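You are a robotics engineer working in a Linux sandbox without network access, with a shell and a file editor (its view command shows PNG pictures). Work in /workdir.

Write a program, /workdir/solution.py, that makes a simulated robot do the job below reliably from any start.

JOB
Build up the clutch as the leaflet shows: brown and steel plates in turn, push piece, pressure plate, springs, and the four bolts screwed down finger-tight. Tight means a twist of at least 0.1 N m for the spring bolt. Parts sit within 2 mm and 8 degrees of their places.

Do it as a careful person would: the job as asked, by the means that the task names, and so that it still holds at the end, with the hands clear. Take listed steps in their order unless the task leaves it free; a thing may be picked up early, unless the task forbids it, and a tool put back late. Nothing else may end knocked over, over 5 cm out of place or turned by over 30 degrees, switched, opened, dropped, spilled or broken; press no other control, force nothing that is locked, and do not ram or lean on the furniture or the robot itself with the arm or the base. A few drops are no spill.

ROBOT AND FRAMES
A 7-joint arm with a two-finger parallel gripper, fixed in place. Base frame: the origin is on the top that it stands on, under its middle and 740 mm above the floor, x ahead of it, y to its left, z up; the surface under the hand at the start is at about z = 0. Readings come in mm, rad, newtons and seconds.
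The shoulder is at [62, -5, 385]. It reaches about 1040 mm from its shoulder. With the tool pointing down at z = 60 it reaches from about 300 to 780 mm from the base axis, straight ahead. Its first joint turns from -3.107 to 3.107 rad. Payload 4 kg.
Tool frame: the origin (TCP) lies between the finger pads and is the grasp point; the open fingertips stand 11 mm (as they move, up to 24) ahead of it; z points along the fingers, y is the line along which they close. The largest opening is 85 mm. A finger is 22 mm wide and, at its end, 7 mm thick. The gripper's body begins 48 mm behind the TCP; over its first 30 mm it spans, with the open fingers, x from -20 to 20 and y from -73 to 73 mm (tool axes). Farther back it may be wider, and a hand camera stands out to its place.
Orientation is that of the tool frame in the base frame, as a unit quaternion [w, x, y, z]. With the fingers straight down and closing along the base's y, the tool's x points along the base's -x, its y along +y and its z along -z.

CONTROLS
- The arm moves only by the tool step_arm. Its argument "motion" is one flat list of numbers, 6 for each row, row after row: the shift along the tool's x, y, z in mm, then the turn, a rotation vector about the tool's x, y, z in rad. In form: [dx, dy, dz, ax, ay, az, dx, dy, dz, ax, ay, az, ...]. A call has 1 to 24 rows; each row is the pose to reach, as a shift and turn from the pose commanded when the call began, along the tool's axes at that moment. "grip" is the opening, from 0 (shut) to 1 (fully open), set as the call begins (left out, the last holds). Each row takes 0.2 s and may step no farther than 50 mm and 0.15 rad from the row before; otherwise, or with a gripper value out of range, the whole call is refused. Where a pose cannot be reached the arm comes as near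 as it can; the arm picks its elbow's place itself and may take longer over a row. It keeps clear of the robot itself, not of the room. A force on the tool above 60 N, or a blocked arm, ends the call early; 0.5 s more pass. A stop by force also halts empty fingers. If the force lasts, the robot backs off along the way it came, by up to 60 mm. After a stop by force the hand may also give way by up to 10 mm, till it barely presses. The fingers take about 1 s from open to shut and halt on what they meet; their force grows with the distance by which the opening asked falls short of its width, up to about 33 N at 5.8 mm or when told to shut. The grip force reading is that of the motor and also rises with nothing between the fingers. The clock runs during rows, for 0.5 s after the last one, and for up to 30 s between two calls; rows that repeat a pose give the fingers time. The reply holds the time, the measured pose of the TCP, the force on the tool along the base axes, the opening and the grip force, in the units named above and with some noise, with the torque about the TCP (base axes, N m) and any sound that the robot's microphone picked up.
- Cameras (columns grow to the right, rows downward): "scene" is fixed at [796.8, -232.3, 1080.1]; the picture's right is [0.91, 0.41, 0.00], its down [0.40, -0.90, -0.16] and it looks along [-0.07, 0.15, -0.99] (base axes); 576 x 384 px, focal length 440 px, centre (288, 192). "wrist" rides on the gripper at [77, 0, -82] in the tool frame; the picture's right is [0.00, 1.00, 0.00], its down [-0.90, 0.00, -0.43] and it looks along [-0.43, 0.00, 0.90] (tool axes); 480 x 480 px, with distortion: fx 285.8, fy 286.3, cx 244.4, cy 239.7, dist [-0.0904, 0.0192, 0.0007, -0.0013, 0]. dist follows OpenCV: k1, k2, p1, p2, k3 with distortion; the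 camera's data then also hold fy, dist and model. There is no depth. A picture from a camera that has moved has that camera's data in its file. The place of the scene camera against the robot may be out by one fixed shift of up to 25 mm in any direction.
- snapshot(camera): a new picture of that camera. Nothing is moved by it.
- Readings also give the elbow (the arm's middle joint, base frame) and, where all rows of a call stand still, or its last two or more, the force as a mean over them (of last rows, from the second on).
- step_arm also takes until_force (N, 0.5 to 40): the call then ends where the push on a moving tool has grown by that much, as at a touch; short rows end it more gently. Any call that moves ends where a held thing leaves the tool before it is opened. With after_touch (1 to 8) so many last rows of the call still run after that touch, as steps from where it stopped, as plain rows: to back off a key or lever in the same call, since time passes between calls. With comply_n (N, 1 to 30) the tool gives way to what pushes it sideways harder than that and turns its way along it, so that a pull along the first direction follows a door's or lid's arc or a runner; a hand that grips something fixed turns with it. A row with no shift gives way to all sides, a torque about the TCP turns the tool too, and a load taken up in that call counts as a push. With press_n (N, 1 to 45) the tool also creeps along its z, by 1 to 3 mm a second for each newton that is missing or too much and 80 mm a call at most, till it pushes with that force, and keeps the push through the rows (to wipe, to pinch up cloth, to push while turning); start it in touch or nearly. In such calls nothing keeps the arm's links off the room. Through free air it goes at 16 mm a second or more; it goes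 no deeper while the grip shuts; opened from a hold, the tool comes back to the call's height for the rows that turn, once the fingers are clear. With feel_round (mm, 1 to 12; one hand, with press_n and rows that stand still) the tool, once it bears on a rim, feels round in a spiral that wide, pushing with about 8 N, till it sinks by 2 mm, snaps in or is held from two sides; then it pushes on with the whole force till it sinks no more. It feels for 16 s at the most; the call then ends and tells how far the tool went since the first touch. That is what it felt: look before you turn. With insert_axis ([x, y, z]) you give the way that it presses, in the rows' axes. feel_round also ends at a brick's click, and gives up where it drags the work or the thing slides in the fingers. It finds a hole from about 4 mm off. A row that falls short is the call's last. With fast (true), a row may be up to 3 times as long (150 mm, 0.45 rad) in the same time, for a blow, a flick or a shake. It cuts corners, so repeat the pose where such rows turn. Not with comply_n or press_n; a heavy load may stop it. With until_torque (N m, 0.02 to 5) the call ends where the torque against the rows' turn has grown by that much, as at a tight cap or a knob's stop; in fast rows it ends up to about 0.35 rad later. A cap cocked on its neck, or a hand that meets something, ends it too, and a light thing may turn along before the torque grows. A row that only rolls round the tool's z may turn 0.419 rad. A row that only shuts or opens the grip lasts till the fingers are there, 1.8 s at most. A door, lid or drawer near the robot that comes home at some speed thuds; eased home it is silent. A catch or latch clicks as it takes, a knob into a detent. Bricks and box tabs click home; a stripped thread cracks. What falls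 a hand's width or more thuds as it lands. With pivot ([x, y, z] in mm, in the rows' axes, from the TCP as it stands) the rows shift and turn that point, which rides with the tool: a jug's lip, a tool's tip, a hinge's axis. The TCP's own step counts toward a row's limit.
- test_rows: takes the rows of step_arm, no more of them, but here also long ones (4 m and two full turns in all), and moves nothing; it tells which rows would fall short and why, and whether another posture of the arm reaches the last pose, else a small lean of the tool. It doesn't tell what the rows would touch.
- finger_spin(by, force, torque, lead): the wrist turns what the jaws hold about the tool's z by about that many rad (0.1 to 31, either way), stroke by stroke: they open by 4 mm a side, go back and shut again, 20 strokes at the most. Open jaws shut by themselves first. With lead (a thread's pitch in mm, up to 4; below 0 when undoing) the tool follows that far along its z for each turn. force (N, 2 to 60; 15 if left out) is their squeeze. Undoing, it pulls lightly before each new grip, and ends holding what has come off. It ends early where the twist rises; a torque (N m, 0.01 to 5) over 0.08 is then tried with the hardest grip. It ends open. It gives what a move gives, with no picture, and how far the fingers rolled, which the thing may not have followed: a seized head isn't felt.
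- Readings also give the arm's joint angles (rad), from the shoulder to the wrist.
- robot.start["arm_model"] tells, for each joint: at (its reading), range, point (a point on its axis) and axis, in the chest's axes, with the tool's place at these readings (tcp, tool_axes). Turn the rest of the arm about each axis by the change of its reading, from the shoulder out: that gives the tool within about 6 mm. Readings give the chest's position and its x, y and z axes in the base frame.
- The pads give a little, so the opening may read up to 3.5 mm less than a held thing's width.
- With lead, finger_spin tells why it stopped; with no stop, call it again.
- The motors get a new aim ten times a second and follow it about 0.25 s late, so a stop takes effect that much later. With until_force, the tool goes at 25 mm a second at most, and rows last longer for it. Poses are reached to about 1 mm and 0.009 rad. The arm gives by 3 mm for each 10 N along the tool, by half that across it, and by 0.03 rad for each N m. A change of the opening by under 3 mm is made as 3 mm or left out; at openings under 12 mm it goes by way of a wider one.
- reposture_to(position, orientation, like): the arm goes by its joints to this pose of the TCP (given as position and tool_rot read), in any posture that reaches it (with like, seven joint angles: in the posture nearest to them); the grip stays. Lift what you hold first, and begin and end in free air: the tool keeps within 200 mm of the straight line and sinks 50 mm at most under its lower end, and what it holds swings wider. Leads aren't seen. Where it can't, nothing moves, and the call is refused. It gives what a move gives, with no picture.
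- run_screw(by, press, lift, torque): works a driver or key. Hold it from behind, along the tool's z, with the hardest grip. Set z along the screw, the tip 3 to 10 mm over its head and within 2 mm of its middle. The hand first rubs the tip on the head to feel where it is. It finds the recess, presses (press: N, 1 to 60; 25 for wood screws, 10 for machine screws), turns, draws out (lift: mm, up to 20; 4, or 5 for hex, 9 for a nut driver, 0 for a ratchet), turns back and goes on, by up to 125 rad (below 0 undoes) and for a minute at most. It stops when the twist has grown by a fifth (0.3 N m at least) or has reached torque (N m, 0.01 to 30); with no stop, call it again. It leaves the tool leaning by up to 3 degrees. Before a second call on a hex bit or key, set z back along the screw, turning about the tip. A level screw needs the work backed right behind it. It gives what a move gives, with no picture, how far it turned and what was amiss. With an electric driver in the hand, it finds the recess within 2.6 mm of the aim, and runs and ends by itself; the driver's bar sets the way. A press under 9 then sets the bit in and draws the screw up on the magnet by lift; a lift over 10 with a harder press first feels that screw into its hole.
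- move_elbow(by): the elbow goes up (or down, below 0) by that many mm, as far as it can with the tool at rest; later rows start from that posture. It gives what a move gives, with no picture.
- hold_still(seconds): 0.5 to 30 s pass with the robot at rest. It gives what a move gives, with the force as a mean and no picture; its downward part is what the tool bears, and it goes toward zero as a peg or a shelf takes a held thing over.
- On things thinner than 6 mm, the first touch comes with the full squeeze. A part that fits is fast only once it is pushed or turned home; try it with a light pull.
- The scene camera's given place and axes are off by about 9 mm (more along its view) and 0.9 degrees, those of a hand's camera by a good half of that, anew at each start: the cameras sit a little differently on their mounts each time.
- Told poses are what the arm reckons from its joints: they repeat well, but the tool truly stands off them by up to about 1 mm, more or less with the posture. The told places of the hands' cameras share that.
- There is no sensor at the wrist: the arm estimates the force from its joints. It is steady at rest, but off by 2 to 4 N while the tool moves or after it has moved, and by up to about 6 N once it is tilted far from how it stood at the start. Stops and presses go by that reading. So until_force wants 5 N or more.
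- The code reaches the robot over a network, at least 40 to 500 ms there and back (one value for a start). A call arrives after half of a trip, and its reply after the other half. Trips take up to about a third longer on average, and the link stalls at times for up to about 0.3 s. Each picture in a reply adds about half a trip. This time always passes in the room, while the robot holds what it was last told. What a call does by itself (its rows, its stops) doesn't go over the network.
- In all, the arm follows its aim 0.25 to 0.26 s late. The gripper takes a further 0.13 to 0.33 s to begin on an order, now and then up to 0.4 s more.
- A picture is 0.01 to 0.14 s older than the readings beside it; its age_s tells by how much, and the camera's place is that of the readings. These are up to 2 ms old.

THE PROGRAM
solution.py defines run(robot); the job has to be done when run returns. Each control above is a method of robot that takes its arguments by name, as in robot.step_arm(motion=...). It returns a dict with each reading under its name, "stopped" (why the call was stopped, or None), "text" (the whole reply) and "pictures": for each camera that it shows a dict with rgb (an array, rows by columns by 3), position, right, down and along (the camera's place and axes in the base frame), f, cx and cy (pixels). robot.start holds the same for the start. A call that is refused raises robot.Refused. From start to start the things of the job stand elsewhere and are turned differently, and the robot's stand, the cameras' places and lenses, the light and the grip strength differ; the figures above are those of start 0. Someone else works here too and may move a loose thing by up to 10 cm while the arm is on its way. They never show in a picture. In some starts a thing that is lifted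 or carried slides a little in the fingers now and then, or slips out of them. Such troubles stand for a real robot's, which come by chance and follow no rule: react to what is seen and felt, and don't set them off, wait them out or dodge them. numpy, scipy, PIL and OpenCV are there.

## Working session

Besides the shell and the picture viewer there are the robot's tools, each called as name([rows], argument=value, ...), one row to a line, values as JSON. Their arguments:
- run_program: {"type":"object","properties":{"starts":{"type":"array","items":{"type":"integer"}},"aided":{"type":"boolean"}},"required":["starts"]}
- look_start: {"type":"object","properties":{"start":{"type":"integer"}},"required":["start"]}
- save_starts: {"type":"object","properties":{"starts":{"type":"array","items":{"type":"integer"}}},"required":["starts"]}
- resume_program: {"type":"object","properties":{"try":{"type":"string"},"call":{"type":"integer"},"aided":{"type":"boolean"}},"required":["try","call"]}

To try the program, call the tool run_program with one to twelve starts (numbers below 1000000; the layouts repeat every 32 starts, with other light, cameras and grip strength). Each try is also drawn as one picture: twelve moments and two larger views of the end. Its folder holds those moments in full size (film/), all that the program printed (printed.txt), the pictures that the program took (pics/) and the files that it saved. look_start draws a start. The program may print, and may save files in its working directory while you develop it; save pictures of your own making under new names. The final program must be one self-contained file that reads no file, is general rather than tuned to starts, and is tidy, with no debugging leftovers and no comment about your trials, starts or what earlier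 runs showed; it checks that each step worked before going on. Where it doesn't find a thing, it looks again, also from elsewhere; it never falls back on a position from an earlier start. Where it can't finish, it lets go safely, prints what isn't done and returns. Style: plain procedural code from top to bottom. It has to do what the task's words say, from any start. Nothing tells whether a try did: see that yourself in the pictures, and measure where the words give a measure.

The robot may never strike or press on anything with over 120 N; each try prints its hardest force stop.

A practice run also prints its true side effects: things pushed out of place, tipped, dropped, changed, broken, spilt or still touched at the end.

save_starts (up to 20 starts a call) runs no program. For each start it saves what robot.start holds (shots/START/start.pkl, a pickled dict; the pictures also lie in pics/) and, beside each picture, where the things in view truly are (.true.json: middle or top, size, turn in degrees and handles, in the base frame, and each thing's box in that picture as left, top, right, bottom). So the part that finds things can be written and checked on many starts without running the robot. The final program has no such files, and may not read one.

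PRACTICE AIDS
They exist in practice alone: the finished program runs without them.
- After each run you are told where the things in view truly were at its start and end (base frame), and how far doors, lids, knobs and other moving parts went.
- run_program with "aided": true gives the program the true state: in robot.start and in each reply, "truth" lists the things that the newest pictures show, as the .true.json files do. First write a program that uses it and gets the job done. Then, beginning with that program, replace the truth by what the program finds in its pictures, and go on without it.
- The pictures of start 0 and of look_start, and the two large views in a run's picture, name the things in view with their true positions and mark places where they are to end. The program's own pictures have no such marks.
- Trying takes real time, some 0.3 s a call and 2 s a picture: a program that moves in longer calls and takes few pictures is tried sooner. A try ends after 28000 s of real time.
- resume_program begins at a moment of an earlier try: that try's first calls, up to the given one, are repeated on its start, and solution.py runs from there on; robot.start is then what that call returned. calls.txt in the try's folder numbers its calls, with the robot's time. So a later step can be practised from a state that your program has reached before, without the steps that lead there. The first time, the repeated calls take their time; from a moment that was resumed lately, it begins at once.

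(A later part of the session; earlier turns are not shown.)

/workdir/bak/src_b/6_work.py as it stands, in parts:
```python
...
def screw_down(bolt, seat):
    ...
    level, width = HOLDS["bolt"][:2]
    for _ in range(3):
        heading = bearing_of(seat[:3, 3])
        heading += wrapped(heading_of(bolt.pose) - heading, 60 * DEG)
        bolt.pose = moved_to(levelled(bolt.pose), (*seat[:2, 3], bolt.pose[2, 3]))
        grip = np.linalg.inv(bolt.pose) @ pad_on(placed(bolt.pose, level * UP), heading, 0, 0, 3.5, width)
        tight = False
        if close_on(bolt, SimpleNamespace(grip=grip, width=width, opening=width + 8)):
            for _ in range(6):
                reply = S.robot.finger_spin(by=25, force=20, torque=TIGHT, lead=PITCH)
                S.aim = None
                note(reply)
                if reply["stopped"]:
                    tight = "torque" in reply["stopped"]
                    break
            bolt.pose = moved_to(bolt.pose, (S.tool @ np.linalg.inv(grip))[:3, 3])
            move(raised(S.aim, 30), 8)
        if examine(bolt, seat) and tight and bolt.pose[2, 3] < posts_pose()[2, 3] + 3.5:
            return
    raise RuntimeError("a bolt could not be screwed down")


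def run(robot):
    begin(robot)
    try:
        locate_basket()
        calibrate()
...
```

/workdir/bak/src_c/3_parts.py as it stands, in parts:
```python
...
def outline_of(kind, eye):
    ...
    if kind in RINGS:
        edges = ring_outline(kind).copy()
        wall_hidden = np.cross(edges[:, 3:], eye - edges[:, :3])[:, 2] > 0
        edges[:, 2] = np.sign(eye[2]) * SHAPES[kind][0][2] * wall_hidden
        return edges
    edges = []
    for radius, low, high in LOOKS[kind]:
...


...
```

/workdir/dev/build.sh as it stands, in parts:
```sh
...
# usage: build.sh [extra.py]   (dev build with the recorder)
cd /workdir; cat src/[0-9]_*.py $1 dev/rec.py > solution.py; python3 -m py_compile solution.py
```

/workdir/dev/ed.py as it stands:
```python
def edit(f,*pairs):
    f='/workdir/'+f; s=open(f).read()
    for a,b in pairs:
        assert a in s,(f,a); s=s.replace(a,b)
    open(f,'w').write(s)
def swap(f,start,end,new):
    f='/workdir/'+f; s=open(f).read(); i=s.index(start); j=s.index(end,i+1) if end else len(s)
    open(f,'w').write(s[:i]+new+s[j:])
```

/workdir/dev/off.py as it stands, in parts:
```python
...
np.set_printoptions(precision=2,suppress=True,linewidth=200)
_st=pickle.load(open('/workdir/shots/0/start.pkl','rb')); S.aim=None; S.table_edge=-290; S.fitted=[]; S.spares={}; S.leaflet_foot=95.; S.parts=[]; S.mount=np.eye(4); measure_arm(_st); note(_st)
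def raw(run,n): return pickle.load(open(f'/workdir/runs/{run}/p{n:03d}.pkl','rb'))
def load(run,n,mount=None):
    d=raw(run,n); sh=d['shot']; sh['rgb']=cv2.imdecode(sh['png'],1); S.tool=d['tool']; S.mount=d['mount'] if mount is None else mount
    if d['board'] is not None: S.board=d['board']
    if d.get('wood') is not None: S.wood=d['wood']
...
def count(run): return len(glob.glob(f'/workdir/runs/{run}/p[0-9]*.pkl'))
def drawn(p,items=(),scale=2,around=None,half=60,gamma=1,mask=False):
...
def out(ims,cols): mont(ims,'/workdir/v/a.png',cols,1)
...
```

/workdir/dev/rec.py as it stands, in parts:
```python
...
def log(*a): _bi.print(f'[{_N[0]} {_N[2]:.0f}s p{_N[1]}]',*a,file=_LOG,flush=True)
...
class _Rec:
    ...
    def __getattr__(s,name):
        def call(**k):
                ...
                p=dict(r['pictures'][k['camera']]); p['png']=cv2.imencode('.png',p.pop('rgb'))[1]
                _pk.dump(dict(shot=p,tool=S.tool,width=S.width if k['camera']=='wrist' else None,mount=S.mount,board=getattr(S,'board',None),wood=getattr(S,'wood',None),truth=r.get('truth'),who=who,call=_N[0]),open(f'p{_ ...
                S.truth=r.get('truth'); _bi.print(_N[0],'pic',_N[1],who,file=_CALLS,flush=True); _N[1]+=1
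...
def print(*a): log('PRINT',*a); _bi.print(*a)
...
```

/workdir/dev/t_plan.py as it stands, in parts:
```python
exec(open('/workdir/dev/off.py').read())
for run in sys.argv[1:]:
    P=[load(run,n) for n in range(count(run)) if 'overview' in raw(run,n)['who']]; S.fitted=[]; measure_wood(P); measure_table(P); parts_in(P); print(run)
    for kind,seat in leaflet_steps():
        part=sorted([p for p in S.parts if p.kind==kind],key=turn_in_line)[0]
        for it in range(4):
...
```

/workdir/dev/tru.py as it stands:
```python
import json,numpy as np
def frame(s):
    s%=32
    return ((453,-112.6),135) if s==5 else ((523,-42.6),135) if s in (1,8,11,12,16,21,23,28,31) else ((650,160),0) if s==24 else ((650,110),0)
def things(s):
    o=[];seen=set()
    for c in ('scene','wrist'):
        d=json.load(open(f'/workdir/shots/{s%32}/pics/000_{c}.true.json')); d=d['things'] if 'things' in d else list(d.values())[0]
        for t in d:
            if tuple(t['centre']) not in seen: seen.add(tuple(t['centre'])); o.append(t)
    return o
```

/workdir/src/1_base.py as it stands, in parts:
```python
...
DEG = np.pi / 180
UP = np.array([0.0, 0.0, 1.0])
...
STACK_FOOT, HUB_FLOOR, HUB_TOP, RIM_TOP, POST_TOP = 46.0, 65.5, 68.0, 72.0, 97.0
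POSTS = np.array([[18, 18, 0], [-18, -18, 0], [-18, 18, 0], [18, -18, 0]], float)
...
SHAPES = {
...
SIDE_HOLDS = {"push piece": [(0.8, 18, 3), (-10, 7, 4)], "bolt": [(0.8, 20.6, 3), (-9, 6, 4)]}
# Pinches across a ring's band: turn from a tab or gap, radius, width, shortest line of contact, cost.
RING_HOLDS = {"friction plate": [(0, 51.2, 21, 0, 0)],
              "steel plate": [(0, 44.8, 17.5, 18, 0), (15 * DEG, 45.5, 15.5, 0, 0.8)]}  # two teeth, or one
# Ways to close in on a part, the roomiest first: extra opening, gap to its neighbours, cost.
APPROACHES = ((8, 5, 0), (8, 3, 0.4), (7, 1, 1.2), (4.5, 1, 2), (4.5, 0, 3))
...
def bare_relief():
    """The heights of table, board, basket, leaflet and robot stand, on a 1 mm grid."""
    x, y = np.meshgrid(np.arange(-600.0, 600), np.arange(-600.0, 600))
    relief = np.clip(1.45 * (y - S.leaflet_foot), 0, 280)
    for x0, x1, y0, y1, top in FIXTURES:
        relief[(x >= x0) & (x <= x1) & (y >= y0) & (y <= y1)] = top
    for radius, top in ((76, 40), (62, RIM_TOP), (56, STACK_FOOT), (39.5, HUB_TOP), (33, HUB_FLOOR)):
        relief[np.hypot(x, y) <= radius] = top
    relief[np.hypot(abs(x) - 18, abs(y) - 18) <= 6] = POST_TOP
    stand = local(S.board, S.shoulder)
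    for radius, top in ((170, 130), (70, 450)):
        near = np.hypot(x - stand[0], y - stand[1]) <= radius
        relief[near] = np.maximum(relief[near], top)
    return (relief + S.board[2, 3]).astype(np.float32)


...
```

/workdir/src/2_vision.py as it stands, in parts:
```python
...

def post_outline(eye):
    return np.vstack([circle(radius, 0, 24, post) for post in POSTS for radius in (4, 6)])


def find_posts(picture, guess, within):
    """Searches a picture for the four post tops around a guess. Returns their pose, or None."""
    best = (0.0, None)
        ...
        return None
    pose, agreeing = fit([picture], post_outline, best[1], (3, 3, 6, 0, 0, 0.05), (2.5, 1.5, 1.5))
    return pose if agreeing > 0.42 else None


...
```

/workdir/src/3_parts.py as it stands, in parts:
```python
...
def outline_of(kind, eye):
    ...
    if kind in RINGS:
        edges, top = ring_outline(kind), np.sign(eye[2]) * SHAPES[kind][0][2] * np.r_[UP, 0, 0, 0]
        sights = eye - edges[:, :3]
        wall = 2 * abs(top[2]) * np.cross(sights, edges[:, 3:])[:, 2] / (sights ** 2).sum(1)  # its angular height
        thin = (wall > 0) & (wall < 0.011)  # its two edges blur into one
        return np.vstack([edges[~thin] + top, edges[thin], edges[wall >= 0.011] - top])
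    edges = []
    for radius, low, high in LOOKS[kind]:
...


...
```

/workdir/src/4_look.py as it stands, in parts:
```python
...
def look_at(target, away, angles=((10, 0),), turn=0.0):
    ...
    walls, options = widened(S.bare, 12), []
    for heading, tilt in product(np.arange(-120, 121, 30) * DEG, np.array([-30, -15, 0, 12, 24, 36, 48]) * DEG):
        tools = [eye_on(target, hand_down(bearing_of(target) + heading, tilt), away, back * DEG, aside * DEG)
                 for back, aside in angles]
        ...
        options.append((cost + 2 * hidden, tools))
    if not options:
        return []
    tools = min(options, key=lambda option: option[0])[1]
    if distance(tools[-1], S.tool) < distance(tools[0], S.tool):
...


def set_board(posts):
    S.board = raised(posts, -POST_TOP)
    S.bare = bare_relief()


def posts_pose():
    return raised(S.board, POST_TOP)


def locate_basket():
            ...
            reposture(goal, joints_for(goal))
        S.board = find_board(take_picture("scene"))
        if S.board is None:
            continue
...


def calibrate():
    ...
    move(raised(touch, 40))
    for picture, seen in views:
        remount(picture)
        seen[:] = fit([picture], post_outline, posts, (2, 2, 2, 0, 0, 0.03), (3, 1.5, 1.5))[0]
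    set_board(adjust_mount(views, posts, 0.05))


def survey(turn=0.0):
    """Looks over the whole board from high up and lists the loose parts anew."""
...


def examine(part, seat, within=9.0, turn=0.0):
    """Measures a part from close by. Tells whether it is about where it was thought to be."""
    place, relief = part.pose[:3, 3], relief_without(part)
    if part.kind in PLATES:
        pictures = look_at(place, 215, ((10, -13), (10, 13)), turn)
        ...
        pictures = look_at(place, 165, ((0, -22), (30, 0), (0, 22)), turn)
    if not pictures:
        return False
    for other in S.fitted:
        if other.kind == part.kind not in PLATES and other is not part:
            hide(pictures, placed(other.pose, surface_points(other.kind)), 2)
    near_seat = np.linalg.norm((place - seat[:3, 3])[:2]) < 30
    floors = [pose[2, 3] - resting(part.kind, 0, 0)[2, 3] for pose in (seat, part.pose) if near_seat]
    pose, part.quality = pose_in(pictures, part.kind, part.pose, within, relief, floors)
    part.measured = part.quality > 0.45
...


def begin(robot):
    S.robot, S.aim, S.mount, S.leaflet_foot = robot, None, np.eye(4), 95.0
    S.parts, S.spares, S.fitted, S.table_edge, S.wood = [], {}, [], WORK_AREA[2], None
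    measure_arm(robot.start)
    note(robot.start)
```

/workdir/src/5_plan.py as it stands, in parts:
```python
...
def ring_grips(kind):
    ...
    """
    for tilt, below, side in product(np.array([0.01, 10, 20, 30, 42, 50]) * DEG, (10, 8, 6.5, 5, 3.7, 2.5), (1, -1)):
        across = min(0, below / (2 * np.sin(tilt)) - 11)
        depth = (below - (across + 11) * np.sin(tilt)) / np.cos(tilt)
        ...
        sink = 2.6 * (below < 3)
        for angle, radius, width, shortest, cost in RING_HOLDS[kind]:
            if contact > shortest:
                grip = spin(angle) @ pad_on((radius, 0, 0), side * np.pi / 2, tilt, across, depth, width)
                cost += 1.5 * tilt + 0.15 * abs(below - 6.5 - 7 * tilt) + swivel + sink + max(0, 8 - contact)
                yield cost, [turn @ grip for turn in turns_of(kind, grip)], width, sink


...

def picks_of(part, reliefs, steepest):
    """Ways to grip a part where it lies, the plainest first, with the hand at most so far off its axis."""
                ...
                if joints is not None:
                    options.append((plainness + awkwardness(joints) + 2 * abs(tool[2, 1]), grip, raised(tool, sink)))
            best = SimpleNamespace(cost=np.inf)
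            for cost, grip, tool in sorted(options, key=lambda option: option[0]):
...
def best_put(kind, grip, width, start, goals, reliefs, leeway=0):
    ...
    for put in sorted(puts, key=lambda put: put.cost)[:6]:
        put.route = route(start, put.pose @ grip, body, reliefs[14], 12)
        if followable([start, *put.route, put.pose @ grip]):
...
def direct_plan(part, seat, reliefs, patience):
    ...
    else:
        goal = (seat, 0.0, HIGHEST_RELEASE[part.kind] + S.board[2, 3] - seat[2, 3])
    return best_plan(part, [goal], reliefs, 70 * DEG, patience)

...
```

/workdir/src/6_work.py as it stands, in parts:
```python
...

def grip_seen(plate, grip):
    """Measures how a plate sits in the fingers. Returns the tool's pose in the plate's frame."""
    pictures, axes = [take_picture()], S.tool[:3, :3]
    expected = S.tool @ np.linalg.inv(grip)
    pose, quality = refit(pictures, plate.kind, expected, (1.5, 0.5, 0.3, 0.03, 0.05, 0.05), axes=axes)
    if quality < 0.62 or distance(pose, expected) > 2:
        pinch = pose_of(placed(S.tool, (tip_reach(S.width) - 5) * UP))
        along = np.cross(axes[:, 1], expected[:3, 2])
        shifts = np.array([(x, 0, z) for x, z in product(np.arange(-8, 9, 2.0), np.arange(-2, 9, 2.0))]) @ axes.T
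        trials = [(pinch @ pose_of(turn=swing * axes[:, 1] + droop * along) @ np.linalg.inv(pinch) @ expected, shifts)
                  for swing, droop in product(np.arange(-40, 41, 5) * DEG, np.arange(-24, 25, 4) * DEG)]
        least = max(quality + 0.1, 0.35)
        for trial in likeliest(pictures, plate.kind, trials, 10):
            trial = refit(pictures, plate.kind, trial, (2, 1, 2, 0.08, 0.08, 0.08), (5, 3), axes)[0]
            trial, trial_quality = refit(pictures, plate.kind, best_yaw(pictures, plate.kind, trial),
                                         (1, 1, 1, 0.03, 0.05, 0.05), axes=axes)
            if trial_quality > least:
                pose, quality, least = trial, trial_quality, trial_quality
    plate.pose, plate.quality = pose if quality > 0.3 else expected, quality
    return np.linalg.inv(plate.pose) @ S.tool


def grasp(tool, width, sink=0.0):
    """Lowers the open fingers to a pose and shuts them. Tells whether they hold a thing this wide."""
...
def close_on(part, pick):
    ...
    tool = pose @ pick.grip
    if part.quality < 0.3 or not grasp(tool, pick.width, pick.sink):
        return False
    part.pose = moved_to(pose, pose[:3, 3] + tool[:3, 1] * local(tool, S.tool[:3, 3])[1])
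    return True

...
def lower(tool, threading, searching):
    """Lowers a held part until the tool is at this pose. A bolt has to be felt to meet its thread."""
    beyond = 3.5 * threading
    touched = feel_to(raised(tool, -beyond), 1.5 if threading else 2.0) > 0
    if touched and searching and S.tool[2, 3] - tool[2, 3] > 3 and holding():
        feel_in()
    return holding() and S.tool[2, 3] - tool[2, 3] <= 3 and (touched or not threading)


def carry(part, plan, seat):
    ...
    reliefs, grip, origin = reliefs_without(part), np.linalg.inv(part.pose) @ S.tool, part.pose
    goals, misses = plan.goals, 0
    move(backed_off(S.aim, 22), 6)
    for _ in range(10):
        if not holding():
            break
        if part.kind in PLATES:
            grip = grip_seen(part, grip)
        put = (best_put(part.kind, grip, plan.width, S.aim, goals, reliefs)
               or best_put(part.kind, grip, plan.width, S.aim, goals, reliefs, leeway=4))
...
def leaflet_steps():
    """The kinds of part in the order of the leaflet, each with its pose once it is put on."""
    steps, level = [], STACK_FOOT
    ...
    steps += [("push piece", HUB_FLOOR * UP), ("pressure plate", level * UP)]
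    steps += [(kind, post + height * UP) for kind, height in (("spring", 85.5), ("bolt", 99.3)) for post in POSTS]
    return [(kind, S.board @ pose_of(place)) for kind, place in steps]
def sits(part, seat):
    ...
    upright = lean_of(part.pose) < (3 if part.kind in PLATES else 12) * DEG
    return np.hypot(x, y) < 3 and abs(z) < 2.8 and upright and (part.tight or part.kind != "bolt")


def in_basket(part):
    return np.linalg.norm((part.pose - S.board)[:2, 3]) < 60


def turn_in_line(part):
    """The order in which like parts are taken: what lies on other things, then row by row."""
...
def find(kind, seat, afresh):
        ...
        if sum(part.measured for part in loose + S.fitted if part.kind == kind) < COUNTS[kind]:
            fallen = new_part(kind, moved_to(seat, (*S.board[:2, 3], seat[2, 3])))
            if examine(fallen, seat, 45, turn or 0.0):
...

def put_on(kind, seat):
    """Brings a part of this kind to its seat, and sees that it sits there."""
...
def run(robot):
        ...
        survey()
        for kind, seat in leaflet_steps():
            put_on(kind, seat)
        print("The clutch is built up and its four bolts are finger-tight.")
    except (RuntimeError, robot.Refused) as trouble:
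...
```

```bash
cd /workdir; export OMP_NUM_THREADS=1; python3 - <<'E'
exec(open('/workdir/dev/ed.py').read())
# back to the single wall edge
edit('src/3_parts.py',('''        edges, top = ring_outline(kind), np.sign(eye[2]) * SHAPES[kind][0][2] * np.r_[UP, 0, 0, 0]
        sights = eye - edges[:, :3]
        wall = 2 * abs(top[2]) * np.cross(sights, edges[:, 3:])[:, 2] / (sights ** 2).sum(1)  # its angular height
        thin = (wall > 0) & (wall < 0.011)  # its two edges blur into one
        return np.vstack([edges[~thin] + top, edges[thin], edges[wall >= 0.011] - top])
''','''        edges = ring_outline(kind).copy()
        wall_hidden = np.cross(edges[:, 3:], eye - edges[:, :3])[:, 2] > 0
        edges[:, 2] = np.sign(eye[2]) * SHAPES[kind][0][2] * wall_hidden
        return edges
'''))
edit('src/1_base.py',
('''# Pinches across a ring's band: turn from a tab or gap, radius, width, shortest line of contact, cost.
RING_HOLDS = {"friction plate": [(0, 51.2, 21, 0, 0)],
              "steel plate": [(0, 44.8, 17.5, 18, 0), (15 * DEG, 45.5, 15.5, 0, 0.8)]}  # two teeth, or one
''','''# Pinches across a ring's band, at a tab or a tooth: turn from the ring's x, radius, width.
RING_HOLDS = {"friction plate": (0, 51.2, 21), "steel plate": (15 * DEG, 45.5, 15.5)}
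'''),
('''    x, y = np.meshgrid(np.arange(-600.0, 600), np.arange(-600.0, 600))
    relief = np.clip(1.45 * (y - S.leaflet_foot), 0, 280)
''','''    y, x = np.mgrid[-600:600, -600:600].astype(np.float32)
    relief = np.clip(1.45 * (y - S.leaflet_foot), 0, 280).astype(np.float32)
'''),
('''    for radius, top in ((76, 40), (62, RIM_TOP), (56, STACK_FOOT), (39.5, HUB_TOP), (33, HUB_FLOOR)):
        relief[np.hypot(x, y) <= radius] = top
    relief[np.hypot(abs(x) - 18, abs(y) - 18) <= 6] = POST_TOP
    stand = local(S.board, S.shoulder)
    for radius, top in ((170, 130), (70, 450)):
        near = np.hypot(x - stand[0], y - stand[1]) <= radius
        relief[near] = np.maximum(relief[near], top)
    return (relief + S.board[2, 3]).astype(np.float32)
''','''    basket = ((76, 40), (62, RIM_TOP), (56, STACK_FOOT), (39.5, HUB_TOP), (33, HUB_FLOOR))
    discs = ([(S.basket[:3, 3], *disc) for disc in basket] + [(post, 6, POST_TOP) for post in placed(S.basket, POSTS)]
             + [(S.shoulder, 170, 130), (S.shoulder, 70, 450)])
    for middle, radius, top in discs:
        middle_x, middle_y, _ = local(S.board, middle).tolist()
        relief[np.hypot(x - middle_x, y - middle_y) <= radius] = top
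    return relief + float(S.board[2, 3])
'''))
edit('src/2_vision.py',
('''def post_outline(eye):
    return np.vstack([circle(radius, 0, 24, post) for post in POSTS for radius in (4, 6)])
''','''def post_outline(eye):
    """The rims of the four post tops; a post that has its bolt shows the bolt's washer instead."""
    bolts = sum(part.kind == "bolt" for part in S.fitted)
    return np.vstack([circle(10.3, 3.2, 24, post) for post in POSTS[:bolts]]
                     + [circle(radius, 0, 24, post) for post in POSTS[bolts:] for radius in (4, 6)])
'''))
edit('src/4_look.py',
('''    for heading, tilt in product(np.arange(-120, 121, 30) * DEG, np.array([-30, -15, 0, 12, 24, 36, 48]) * DEG):
''','''    for heading, tilt in product(np.arange(-120, 121, 30) * DEG, np.array([-30, -15, 0, 12, 24, 36, 48]) * DEG):
'''),
('''    if not options:
        return []
''','''    if not options:
        return look_at(target, away + 35, angles, turn) if away < 330 else []
'''),
('''    S.board = raised(posts, -POST_TOP)
    S.bare = bare_relief()
''','''    S.board = S.basket = raised(posts, -POST_TOP)
    S.bare = bare_relief()
'''),
('''    return raised(S.board, POST_TOP)
''','''    return raised(S.basket, POST_TOP)
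'''),
('''        S.board = find_board(take_picture("scene"))
''','''        S.board = S.basket = find_board(take_picture("scene"))
'''),
('''    for picture, seen in views:
        remount(picture)
        seen[:] = fit([picture], post_outline, posts, (2, 2, 2, 0, 0, 0.03), (3, 1.5, 1.5))[0]
    set_board(adjust_mount(views, posts, 0.05))
''','''    for _ in range(3):
        for picture, seen in views:
            remount(picture)
            seen[:] = fit([picture], post_outline, posts, (2, 2, 8, 0, 0, 0.03), (3, 1.5, 1.5))[0]
        posts = adjust_mount(views, posts, 0.05)
    set_board(posts)


def follow_basket(pictures):
    """Measures the basket anew, for it slides easily. What is fitted in it goes along."""
    spread = (3, 3, 0, 0, 0, 0.05)
    posts, agreeing = fit(pictures, post_outline, posts_pose(), spread, (5, 3, 1.5, 1.5))
    for picture in pictures:
        found = find_posts(picture, posts_pose(), 100) if agreeing < 0.5 else None
        if found is not None:
            posts, agreeing = fit(pictures, post_outline, moved_to(found, (*found[:2, 3], posts[2, 3])), spread, (4, 2, 1.5))
    if agreeing < 0.5:
        return
    S.basket_in_doubt, shift = False, posts @ np.linalg.inv(posts_pose())
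    if distance(posts, posts_pose()) > 1 or abs(heading_of(shift)) > DEG:
        S.basket = shift @ S.basket
        S.bare = bare_relief()
        for part in S.fitted:
            part.pose = shift @ part.pose
'''),
('''    if not pictures:
        return False
    for other in S.fitted:''','''    if not pictures:
        return False
    if in_basket(part):
        follow_basket(pictures)
    for other in S.fitted:'''),
('''    place, relief = part.pose[:3, 3], relief_without(part)
    if part.kind in PLATES:''','''    place = part.pose[:3, 3]
    if part.kind in PLATES:'''),
('''part.pose, within, relief, floors)''','''part.pose, within, relief_without(part), floors)'''),
('''def examine(part, seat''','''def in_basket(part):
    return np.linalg.norm((part.pose - S.basket)[:2, 3]) < 60


def examine(part, seat'''),
('''    S.parts, S.spares, S.fitted, S.table_edge, S.wood = [], {}, [], WORK_AREA[2], None
''','''    S.parts, S.spares, S.fitted, S.table_edge, S.wood = [], {}, [], WORK_AREA[2], None
    S.failed_grips, S.basket_in_doubt = [], False
'''))
edit('src/5_plan.py',
('''    for tilt, below, side in product(np.array([0.01, 10, 20, 30, 42, 50]) * DEG, (10, 8, 6.5, 5, 3.7, 2.5), (1, -1)):
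''','''    angle, radius, width = RING_HOLDS[kind]
    for tilt, below, side in product(np.array([0.01, 10, 20, 30, 42, 50]) * DEG, (10, 8, 6.5, 5, 3.7, 2.5), (1, -1)):
'''),
('''        for angle, radius, width, shortest, cost in RING_HOLDS[kind]:
            if contact > shortest:
                grip = spin(angle) @ pad_on((radius, 0, 0), side * np.pi / 2, tilt, across, depth, width)
                cost += 1.5 * tilt + 0.15 * abs(below - 6.5 - 7 * tilt) + swivel + sink + max(0, 8 - contact)
                yield cost, [turn @ grip for turn in turns_of(kind, grip)], width, sink
''','''        grip = spin(angle) @ pad_on((radius, 0, 0), side * np.pi / 2, tilt, across, depth, width)
        cost = 1.5 * tilt + 0.15 * abs(below - 6.5 - 7 * tilt) + swivel + sink + max(0, 8 - contact)
        yield cost, [turn @ grip for turn in turns_of(kind, grip)], width, sink
'''),
('''                    options.append((plainness + awkwardness(joints) + 2 * abs(tool[2, 1]), grip, raised(tool, sink)))
''','''                    cost = plainness + awkwardness(joints) + 2 * abs(tool[2, 1]) + 2.5 * failures_of(tool)
                    options.append((cost, grip, raised(tool, sink)))
'''),
('''def picks_of(''','''def failures_of(tool):
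    """How often a grip much like this one has come to nothing."""
    return sum(distance(tool, other) < 25 and np.linalg.norm((tool - other)[:3, :3]) < 0.5 for other in S.failed_grips)


def picks_of('''),
('''body, reliefs[14], 12)''','''body, reliefs[14], 24 if kind in RINGS else 12)'''),
('''        goal = (seat, 0.0, HIGHEST_RELEASE[part.kind] + S.board[2, 3] - seat[2, 3])
''','''        goal = (raised(seat, 2), 0.0, HIGHEST_RELEASE[part.kind] + S.board[2, 3] - seat[2, 3] - 2)
'''))
swap('src/6_work.py','def grip_seen','def grasp','''def grip_seen(plate, grip):
    """Measures how a plate sits in the fingers: the tool's pose in the plate's frame, or None if unclear."""
    pictures, axes = [take_picture()], S.tool[:3, :3]
    expected = S.tool @ np.linalg.inv(grip)
    pose, quality = refit(pictures, plate.kind, expected, (1.5, 0.5, 0.3, 0.03, 0.05, 0.05), axes=axes)
    if quality < 0.62 or distance(pose, expected) > 2:
        tips, least = S.tool @ pose_of((0, 0, tip_reach(S.width) - 5)), max(quality + 0.08, 0.5)
        shifts = np.array([(x, 0, z) for x, z in product(np.arange(-8, 9, 2.0), np.arange(-2, 9, 2.0))]) @ axes.T
        trials = [(tips @ pose_of(turn=(droop, swing, 0)) @ np.linalg.inv(tips) @ expected, shifts)
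                  for droop, swing in product((-0.06, 0, 0.06), np.arange(-40, 41, 5) * DEG)]
        for trial in likeliest(pictures, plate.kind, trials, 7):
            trial = refit(pictures, plate.kind, trial, (2, 1, 2, 0.03, 0.08, 0.08), (5, 3), axes)[0]
            trial, trial_quality = refit(pictures, plate.kind, best_yaw(pictures, plate.kind, trial),
                                         (1, 1, 1, 0.02, 0.05, 0.05), axes=axes)
            if trial_quality > least:
                pose, quality, least = trial, trial_quality, trial_quality
    plate.pose, plate.quality = pose, quality
    return np.linalg.inv(pose) @ S.tool if quality > 0.38 else None


''')
edit('src/6_work.py',
('''    if part.quality < 0.3 or not grasp(tool, pick.width, pick.sink):
        return False
''','''    if part.quality < 0.3 or not grasp(tool, pick.width, pick.sink):
        S.failed_grips.append(tool)
        return False
'''),
('''    beyond = 3.5 * threading
    touched = feel_to(raised(tool, -beyond), 1.5 if threading else 2.0) > 0
    if touched and searching and S.tool[2, 3] - tool[2, 3] > 3 and holding():
        feel_in()
    return holding() and S.tool[2, 3] - tool[2, 3] <= 3 and (touched or not threading)
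''','''    feel_to(raised(tool, -4.5 * threading), 1.5 if threading else 2.0)
    if searching and S.tool[2, 3] - tool[2, 3] > 3 and holding():
        feel_in()
    return holding() and abs(S.tool[2, 3] - tool[2, 3]) < 3


def put_back(plate, taken_at, relief):
    """Takes a plate that hangs askew in the fingers back to where it lay, high over everything."""
    S.failed_grips.append(taken_at)
    if np.linalg.norm((taken_at - S.aim)[:2, 3]) > 25:
        *way, above = route(S.aim, taken_at, hand_points(S.width), relief, 100)
        move(above, 30, via=way)
    feel_to(raised(taken_at, 1), 3)
'''),
('''    goals, misses = plan.goals, 0
''','''    goals, misses, taken_at = plan.goals, 0, S.aim
'''),
('''        if part.kind in PLATES:
            grip = grip_seen(part, grip)
''','''        if part.kind in PLATES and (grip := grip_seen(part, grip)) is None:
            put_back(part, taken_at, reliefs[14])
            part.pose = origin
            return True
'''),
('''    move(backed_off(S.aim, 22), 6)
    for _ in range(10):''','''    move(backed_off(S.aim, 22), 6)
    S.basket_in_doubt = True
    for _ in range(10):'''),
('''(("spring", 85.5), ("bolt", 99.3))''','''(("spring", 86.2), ("bolt", 99.3))'''),
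('''    """The kinds of part in the order of the leaflet, each with its pose once it is put on."""''','''    """The kinds of part in the order of the leaflet, each with its place in the basket's frame."""'''),
('''    steps += [(kind, post + height * UP) for kind, height in (("spring", 86.2), ("bolt", 99.3)) for post in POSTS]
    return [(kind, S.board @ pose_of(place)) for kind, place in steps]
''','''    return steps + [(kind, post + height * UP) for kind, height in (("spring", 86.2), ("bolt", 99.3)) for post in POSTS]
'''),
('abs(z) < 2.8','abs(z) < 3.5'),
('''def in_basket(part):
    return np.linalg.norm((part.pose - S.board)[:2, 3]) < 60


''',''),
('(*S.board[:2, 3], seat[2, 3])','(*S.basket[:2, 3], seat[2, 3])'),
('''        for kind, seat in leaflet_steps():
            put_on(kind, seat)
''','''        for kind, place in leaflet_steps():
            put_on(kind, pose_of(place))
'''))
swap('src/6_work.py','def put_on','def run','''def put_on(kind, place):
    """Brings a part of this kind to its place in the basket, and sees that it sits there."""
    part = find(kind, S.basket @ place, False)
    for _ in range(14):
        if S.basket_in_doubt:
            follow_basket(look_at(posts_pose()[:3, 3], 165, ((15, 0),)))
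        seat = S.basket @ place
        if sits(part, seat):
            S.parts = [other for other in S.parts if other is not part]
            S.fitted.append(part)
            return part
        part.tries += 1
        if not advance(part, seat):
            part = find(kind, seat, True)
        elif part.tries % 4 == 0 and not in_basket(part):
            part = find(kind, seat, False)
    raise RuntimeError(f"a {kind} could not be brought to its seat")


''')
edit('dev/off.py',("S.board=d['board']","S.board=d['board']; S.basket=d.get('basket',d['board'])"),("S.aim=None;","S.aim=None; S.failed_grips=[];"))
edit('dev/rec.py',("board=getattr(S,'board',None),","board=getattr(S,'board',None),basket=getattr(S,'basket',None),"))
edit('dev/t_plan.py',("    for kind,seat in leaflet_steps():\n","    for kind,place in leaflet_steps():\n        seat=S.basket@pose_of(place)\n"))
E
cat > dev/t_follow.py <<'E'
exec(open('/workdir/dev/off.py').read())
for run in sys.argv[1:]:
    o=[]; done=0; B=None
    for l in open(f'/workdir/runs/{run}/log.txt'):
        m=re.match(r'\[\d+ \d+s p(\d+)\]\s+exam True (\w+).*?\[(.*?)\]',l)
        if not m or np.hypot(*np.array(m[3].split(),float)[:2])>60: continue
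        n=int(m[1]); P=[load(run,k) for k in range(n-(2 if m[2] in('fricti','steel','pressu') else 3),n)]
        if B is not None: S.basket=B
        S.basket_in_doubt=True; t0=time.time(); q=fit(P,post_outline,posts_pose(),(3,3,0,0,0,.05),(5,3,1.5,1.5)); e=local(posts_pose(),q[0][:3,3]); follow_basket(P)
        o.append(f"{m[2][:2]}{q[1]*100:.0f}"+(f'e{np.hypot(*e[:2]):.1f}' if np.hypot(*e[:2])>.6 else '')+('?' if S.basket_in_doubt else '')+(f" MOVED{local(S.board,S.basket[:3,3])[:2].round(1)}{(heading_of(S.basket)-heading_of(S.board))/DEG:.1f}" if B is not None and S.basket is not B else '')); B=S.basket
    print(run,*o[:22])
E
python3 dev/t_follow.py $(ls runs | grep 021_)
```

```text
021_start0 fr70 st63 st63 st63 st29e0.7 MOVED[ 7.3 10.2]-1.9 st58 st61 st60e0.6 st59 st65 st68 st58 st60
021_start1 fr97 st92 fr85 st96 fr96 st95 fr97 pu83 pr91 sp85 sp89 sp93 sp85
021_start13 fr53 st60 fr53 st52 fr58 st55 fr57 pu56 pr59 sp56 sp54 sp69 sp59
021_start14 fr93 st94 fr96 st94 fr97 st92 fr98 pu87 pr91 sp82 sp81 sp91 sp90
021_start16 fr57 st59 fr51 st61 fr62 st62 st59e1.0 fr61 fr52 fr57 fr55 fr52e0.9 fr79 pu37e0.8? pr60 sp36? sp42? sp49e0.9? sp38? sp49? sp37? sp43?
021_start2 fr68e0.7 st91 fr83 st83 fr28 MOVED[ 5.1 -1.7]2.7 fr80 fr80 fr61 fr60 fr79 fr91 fr88 fr67e1.1 MOVED[ 5.3 -0.6]2.8 fr95e1.2 MOVED[ 5.3 -1.9]2.6 fr83e1.1 MOVED[ 5.2 -0.7]2.8 fr83e1.2 MOVED[ 5.4 -1.9]2.7 fr91 fr83e1.0 MOVED[ 5. -1.]2.9
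021_start24 fr95 st66 fr67 st84 fr72 st85 fr88 pu61 pr86 sp75 sp67 sp82 sp76
021_start27 fr80 st81 fr82 st88 fr91 st86 fr88 pu72 pr84 sp75 sp80 sp79
021_start31 fr94 st95 fr93 st95 fr96 st97 fr99 pu71 pr95 sp78 sp86 sp88 sp92
021_start5 fr86 st83 fr81 st78 fr77 st75 st79 fr82 pu71 pr84 sp81 sp78 sp78 sp77
021_start6 fr91 st90 fr96 st93 fr87 st92 fr90 pu87 pr87 sp89 sp90 sp90 sp92
021_start9 fr96 st93 fr96 st94 fr92 st92 fr98 pu85 pr89 sp76 sp85 sp92 sp93
```

```bash
cd /workdir; export OMP_NUM_THREADS=1; cat > dev/t_cal.py <<'E'
exec(open('/workdir/dev/off.py').read())
def recal(run,show=False):
    ns=[n for n in range(count(run)) if 'calibrate' in raw(run,n)['who']]
    d=raw(run,ns[-1]+1); V=[(load(run,n,d['mount']),np.eye(4)) for n in ns]; S.basket=d['board']; posts=posts_pose()
    for it in range(3):
        Q=[]
        for p,s in V:
            remount(p); s[:],q=fit([p],post_outline,posts,(2,2,8,0,0,.03),(3,1.5,1.5)); Q.append(q)
        if show and it==2:
            for (p,s),q in zip(V,Q): print('   ',(p.pose[2,3]-97).round(),local(posts,s[:3,3]),round(wrapped(heading_of(s)-heading_of(posts))/DEG,2),round(q,2))
        posts=adjust_mount(V,posts,.05)
    if show is not None: print(run,d['mount'][:3,3],'->',S.mount[:3,3],posts[:3,3],np.array(Q))
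    return S.mount,raised(posts,-POST_TOP)
if __name__=='__main__':
    for run in sys.argv[1:]: recal(run,run.endswith('13'))
E
python3 dev/t_cal.py $(ls runs | grep 021_)
cat > /tmp/a.py <<'E'
exec(open('/workdir/dev/off.py').read())
ims=[]
for r,n in(('021_start13',4),('021_start13',26),('021_start16',4),('021_start0',4),('021_start31',4),('021_start13',6)):
    d=raw(r,12); p=load(r,n,d['mount']); S.basket=d['board']; ims.append(drawn(p,[(placed(posts_pose(),post_outline(0)[::2,:3]),(0,255,0))],3,posts_pose()[:3,3],66))
out(ims,3)
E
python3 /tmp/a.py
```

```text
021_start0 [ 1.49 -4.79  3.81] -> [ 1.21 -4.69  4.29] [650.48 109.72  96.65] [0.53 0.58 0.81 0.78 0.8  0.75 0.52 0.81 0.9 ]
021_start1 [ 0.44  0.5  -8.56] -> [ 0.34  0.37 -8.83] [523.55 -41.55  96.14] [0.95 0.9  0.91 0.97 0.93 0.93 0.94 0.91 0.95]
    248.0 [-0.18 -0.11 -2.  ] -0.05 0.4
    249.0 [0.09 0.18 0.68] -0.19 0.45
    144.0 [-0.08 -0.05 -0.11] -0.13 0.59
    144.0 [ 0.03 -0.03 -0.49] -0.06 0.48
    143.0 [ 0.29 -0.03 -0.56] -0.09 0.58
    144.0 [-0.03 -0.15 -0.06] 0.02 0.63
    249.0 [-0.29  0.09  0.88] -0.07 0.45
    179.0 [ 0.01 -0.04  0.06] 0.41 0.64
    178.0 [-0.42  0.34  0.3 ] 0.11 0.65
021_start13 [3.65 4.43 2.35] -> [4.53 3.62 1.52] [650.26 110.25  96.94] [0.4  0.45 0.59 0.48 0.58 0.63 0.45 0.64 0.65]
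021_start14 [ 2.9  -3.37 -1.07] -> [ 2.99 -3.44 -0.99] [650.25 109.3   96.34] [0.95 0.97 0.98 0.98 0.95 0.95 0.88 0.95 0.97]
021_start16 [ 2.31 -3.93  7.81] -> [ 2.47 -4.46  9.34] [522.93 -41.94  96.75] [0.66 0.66 0.89 0.84 0.92 0.88 0.62 0.89 0.95]
021_start2 [ 0.41 -1.92  1.96] -> [ 0.44 -1.88  2.11] [649.15 109.44  96.84] [0.72 0.92 0.94 0.93 0.94 0.95 0.82 0.87 0.94]
021_start24 [-6.51 -5.34  7.11] -> [-6.36 -5.3   7.54] [650.53 160.12  96.55] [0.96 0.98 0.97 0.97 0.95 0.98 0.92 0.93 0.98]
021_start27 [-3.74 -1.44  2.26] -> [-3.85 -1.52  2.45] [650.14 110.69  97.04] [0.58 0.66 0.93 0.81 0.88 0.86 0.59 0.89 0.91]
021_start31 [ 0.58  2.48 -0.44] -> [ 0.48  2.58 -0.48] [523.47 -42.15  96.64] [0.98 0.93 0.95 0.98 0.96 0.96 0.98 0.93 0.98]
021_start5 [ 2.97  0.01 -6.82] -> [ 3.21 -0.14 -7.67] [ 452.17 -113.95   96.64] [0.52 0.55 0.73 0.71 0.72 0.63 0.53 0.9  0.9 ]
021_start6 [-2.43 -1.11 -7.15] -> [-2.34 -1.24 -7.39] [650.51 111.12  96.34] [0.95 0.97 0.96 0.96 0.93 0.96 0.9  0.95 0.93]
021_start9 [ 1.22 -3.48 -5.56] -> [ 1.1  -3.44 -5.6 ] [650.08 109.58  96.44] [0.95 0.98 0.97 0.95 0.95 0.95 0.91 0.94 0.95]
```

View /workdir/v/a.png

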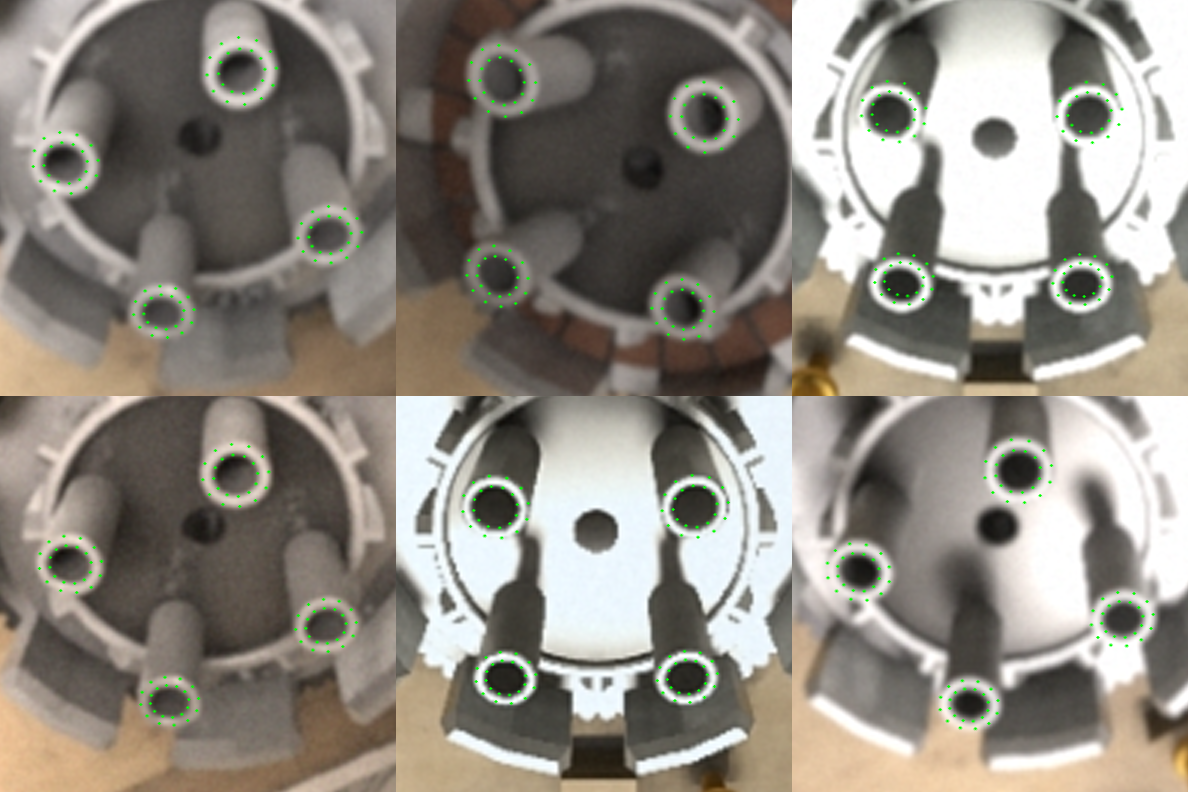

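```bash
cd /workdir; export OMP_NUM_THREADS=1; python3 - <<'E'
exec(open('/workdir/dev/ed.py').read())
swap('src/2_vision.py','def post_outline','def find_posts','''def post_outline(blur, eye):
    """The bright rims of the post tops, widened by an angle of blur; a fitted bolt shows its washer instead."""
    bolts, glare = sum(part.kind == "bolt" for part in S.fitted), blur * np.linalg.norm(eye)
    return np.vstack([circle(10.3 + glare, 3.2, 24, post) for post in POSTS[:bolts]]
                     + [circle(radius, 0, 24, post) for post in POSTS[bolts:] for radius in (4 - glare, 6 + glare)])


def fit_posts(pictures, guess, spread, reaches):
    fits = [fit(pictures, partial(post_outline, blur), guess, spread, reaches) for blur in (0, 0.0015, 0.003, 0.0045)]
    return max(fits, key=lambda result: result[1])


''')
edit('src/2_vision.py',('fit([picture], post_outline, best[1],','fit_posts([picture], best[1],'),('agreeing > 0.42','agreeing > 0.5'))
edit('src/4_look.py',('fit([picture], post_outline, posts,','fit_posts([picture], posts,'))
swap('src/4_look.py','def follow_basket','def survey','''def follow_basket(pictures):
    """Measures the basket anew, for it slides easily. What is fitted in it goes along."""
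    spread = (3, 3, 0.7, 0, 0, 0.05)
    posts, agreeing = fit_posts(pictures, posts_pose(), spread, (5, 3, 1.5, 1.5))
    for picture in pictures:
        if agreeing < 0.55 and (found := find_posts(picture, posts_pose(), 100)) is not None:
            posts, agreeing = fit_posts(pictures, moved_to(found, (*found[:2, 3], posts[2, 3])), spread, (4, 2, 1.5))
    if agreeing < 0.55:
        return
    basket, S.basket_in_doubt = moved_to(posts, (*posts[:2, 3], S.basket[2, 3])), False
    shift = basket @ np.linalg.inv(S.basket)
    if distance(basket, S.basket) > 1.2 or abs(heading_of(shift)) > DEG:
        S.basket = basket
        S.bare = bare_relief()
        for part in S.fitted:
            part.pose = shift @ part.pose


''')
edit('dev/t_cal.py',('fit([p],post_outline,posts,','fit_posts([p],posts,'))
edit('dev/t_follow.py',("fit(P,post_outline,posts_pose(),(3,3,0,0,0,.05)","fit_posts(P,posts_pose(),(3,3,0.7,0,0,.05)"),
 ("exec(open('/workdir/dev/off.py').read())","__name__='x'; exec(open('/workdir/dev/t_cal.py').read())"),("B=None\n","M,B=recal(run,None); B0=B\n"),("load(run,k) for","load(run,k,M) for"))
E
python3 dev/t_cal.py $(ls runs | grep 021_) > /tmp/o1 & python3 dev/t_follow.py $(ls runs | grep 021_); wait; cat /tmp/o1
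```

```text
021_start0 fr95 st96 st96 st91 st30e0.7 MOVED[ 7.2 10. ]-2.0 st85 st83 st84 st84 st86 st85 st82 st84
021_start1 fr97 st96 fr95 st96 fr97 st97 fr97 pu84 pr91 sp85 sp91 sp93 sp87
021_start13 fr88 st86 fr89 st88 fr94 st88 fr91 pu76 pr83 sp74 sp73 sp80 sp86
021_start14 fr93 st93 fr96 st93 fr97 st92 fr97 pu86 pr91 sp83 sp85 sp91 sp90
021_start16 fr93 st97 fr94 st85 fr96 st95 st93 fr95 fr93 fr93 fr93 fr87 fr94 pu72 pr91 sp61 sp80 sp76 sp81 sp67 sp70 sp80
021_start2 fr88 st91 fr88 st88 fr30 MOVED[ 4.9 -2.1]2.7 fr89 fr88 fr80e1.3 MOVED[ 4.6 -0.8]2.8 fr67e1.0 fr86e0.9 fr92e1.4 MOVED[ 5.4 -2. ]2.7 fr91e0.6 fr87e1.0 fr93 fr91e1.2 fr90 fr91 fr91e1.0
021_start24 fr95 st87 fr68e0.9 st86 fr74 st84 fr93 pu66 pr86 sp77 sp78 sp84 sp77
021_start27 fr90 st89 fr92 st91 fr95 st87 fr94 pu80 pr84 sp79 sp83 sp84
021_start31 fr97 st95 fr93 st97 fr98 st97 fr99 pu80 pr95 sp85 sp88 sp88 sp92
021_start5 fr98 st97 fr95 st94 fr98 st94 st95 fr98 pu80 pr88 sp82 sp88 sp93 sp92
021_start6 fr91 st90 fr95 st93 fr90 st93 fr93 pu87 pr88 sp89 sp89 sp92 sp91
021_start9 fr96 st93 fr97 st94 fr92 st93 fr97 pu85 pr89 sp81 sp85 sp88 sp95
021_start0 [ 1.49 -4.79  3.81] -> [ 1.5  -4.04  4.59] [650.49 109.54  96.65] [0.95 0.97 0.98 0.97 0.89 0.91 0.86 0.93 0.94]
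021_start1 [ 0.44  0.5  -8.56] -> [ 0.39  0.59 -8.75] [523.61 -41.46  96.14] [0.98 0.91 0.91 0.97 0.97 0.95 1.   0.91 0.95]
    249.0 [-0.38 -0.03 -1.28] 0.17 0.93
    249.0 [ 0.16  0.17 -0.27] 0.07 0.94
    144.0 [-0.11  0.04 -0.22] -0.06 0.97
    144.0 [-0.27  0.01 -0.42] 0.05 0.97
    144.0 [0.19 0.07 0.37] -0.09 0.87
    144.0 [-0.26 -0.29  0.5 ] 0.03 0.84
    249.0 [0.03 0.18 0.33] 0.13 0.85
    179.0 [ 0.17  0.02 -0.13] 0.01 0.91
    179.0 [0.03 0.18 0.16] -0.07 0.88
021_start13 [3.65 4.43 2.35] -> [3.77 4.57 1.81] [650.4  110.33  96.94] [0.93 0.94 0.97 0.97 0.87 0.84 0.85 0.91 0.88]
021_start14 [ 2.9  -3.37 -1.07] -> [ 3.02 -3.44 -0.95] [650.3  109.25  96.34] [0.97 0.99 0.98 0.98 0.95 0.95 0.9  0.95 0.97]
021_start16 [ 2.31 -3.93  7.81] -> [ 2.29 -4.01  9.38] [523.06 -41.82  96.75] [0.98 0.92 0.9  0.98 0.97 0.97 0.99 0.89 0.98]
021_start2 [ 0.41 -1.92  1.96] -> [ 0.27 -2.    2.32] [649.15 109.31  96.84] [0.97 0.97 0.97 0.98 0.94 0.95 0.9  0.94 0.94]
021_start24 [-6.51 -5.34  7.11] -> [-6.34 -5.32  7.55] [650.54 160.1   96.55] [0.97 0.99 0.97 0.97 0.95 0.98 0.92 0.94 0.98]
021_start27 [-3.74 -1.44  2.26] -> [-3.61 -1.3   2.65] [650.12 110.54  97.04] [0.96 0.97 0.97 0.98 0.89 0.9  0.85 0.94 0.91]
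021_start31 [ 0.58  2.48 -0.44] -> [ 0.47  2.62 -0.46] [523.46 -42.1   96.64] [0.99 0.94 0.95 0.98 0.96 0.97 0.99 0.93 0.98]
021_start5 [ 2.97  0.01 -6.82] -> [ 2.47  0.18 -7.46] [ 452.2  -113.69   96.64] [0.97 0.9  0.93 0.92 0.97 0.96 0.99 0.9  0.97]
021_start6 [-2.43 -1.11 -7.15] -> [-2.32 -1.13 -7.24] [650.51 111.07  96.34] [0.96 0.97 0.96 0.99 0.93 0.96 0.92 0.95 0.93]
021_start9 [ 1.22 -3.48 -5.56] -> [ 1.14 -3.43 -5.55] [650.1  109.57  96.44] [0.96 0.98 0.97 0.95 0.95 0.95 0.92 0.94 0.95]
```

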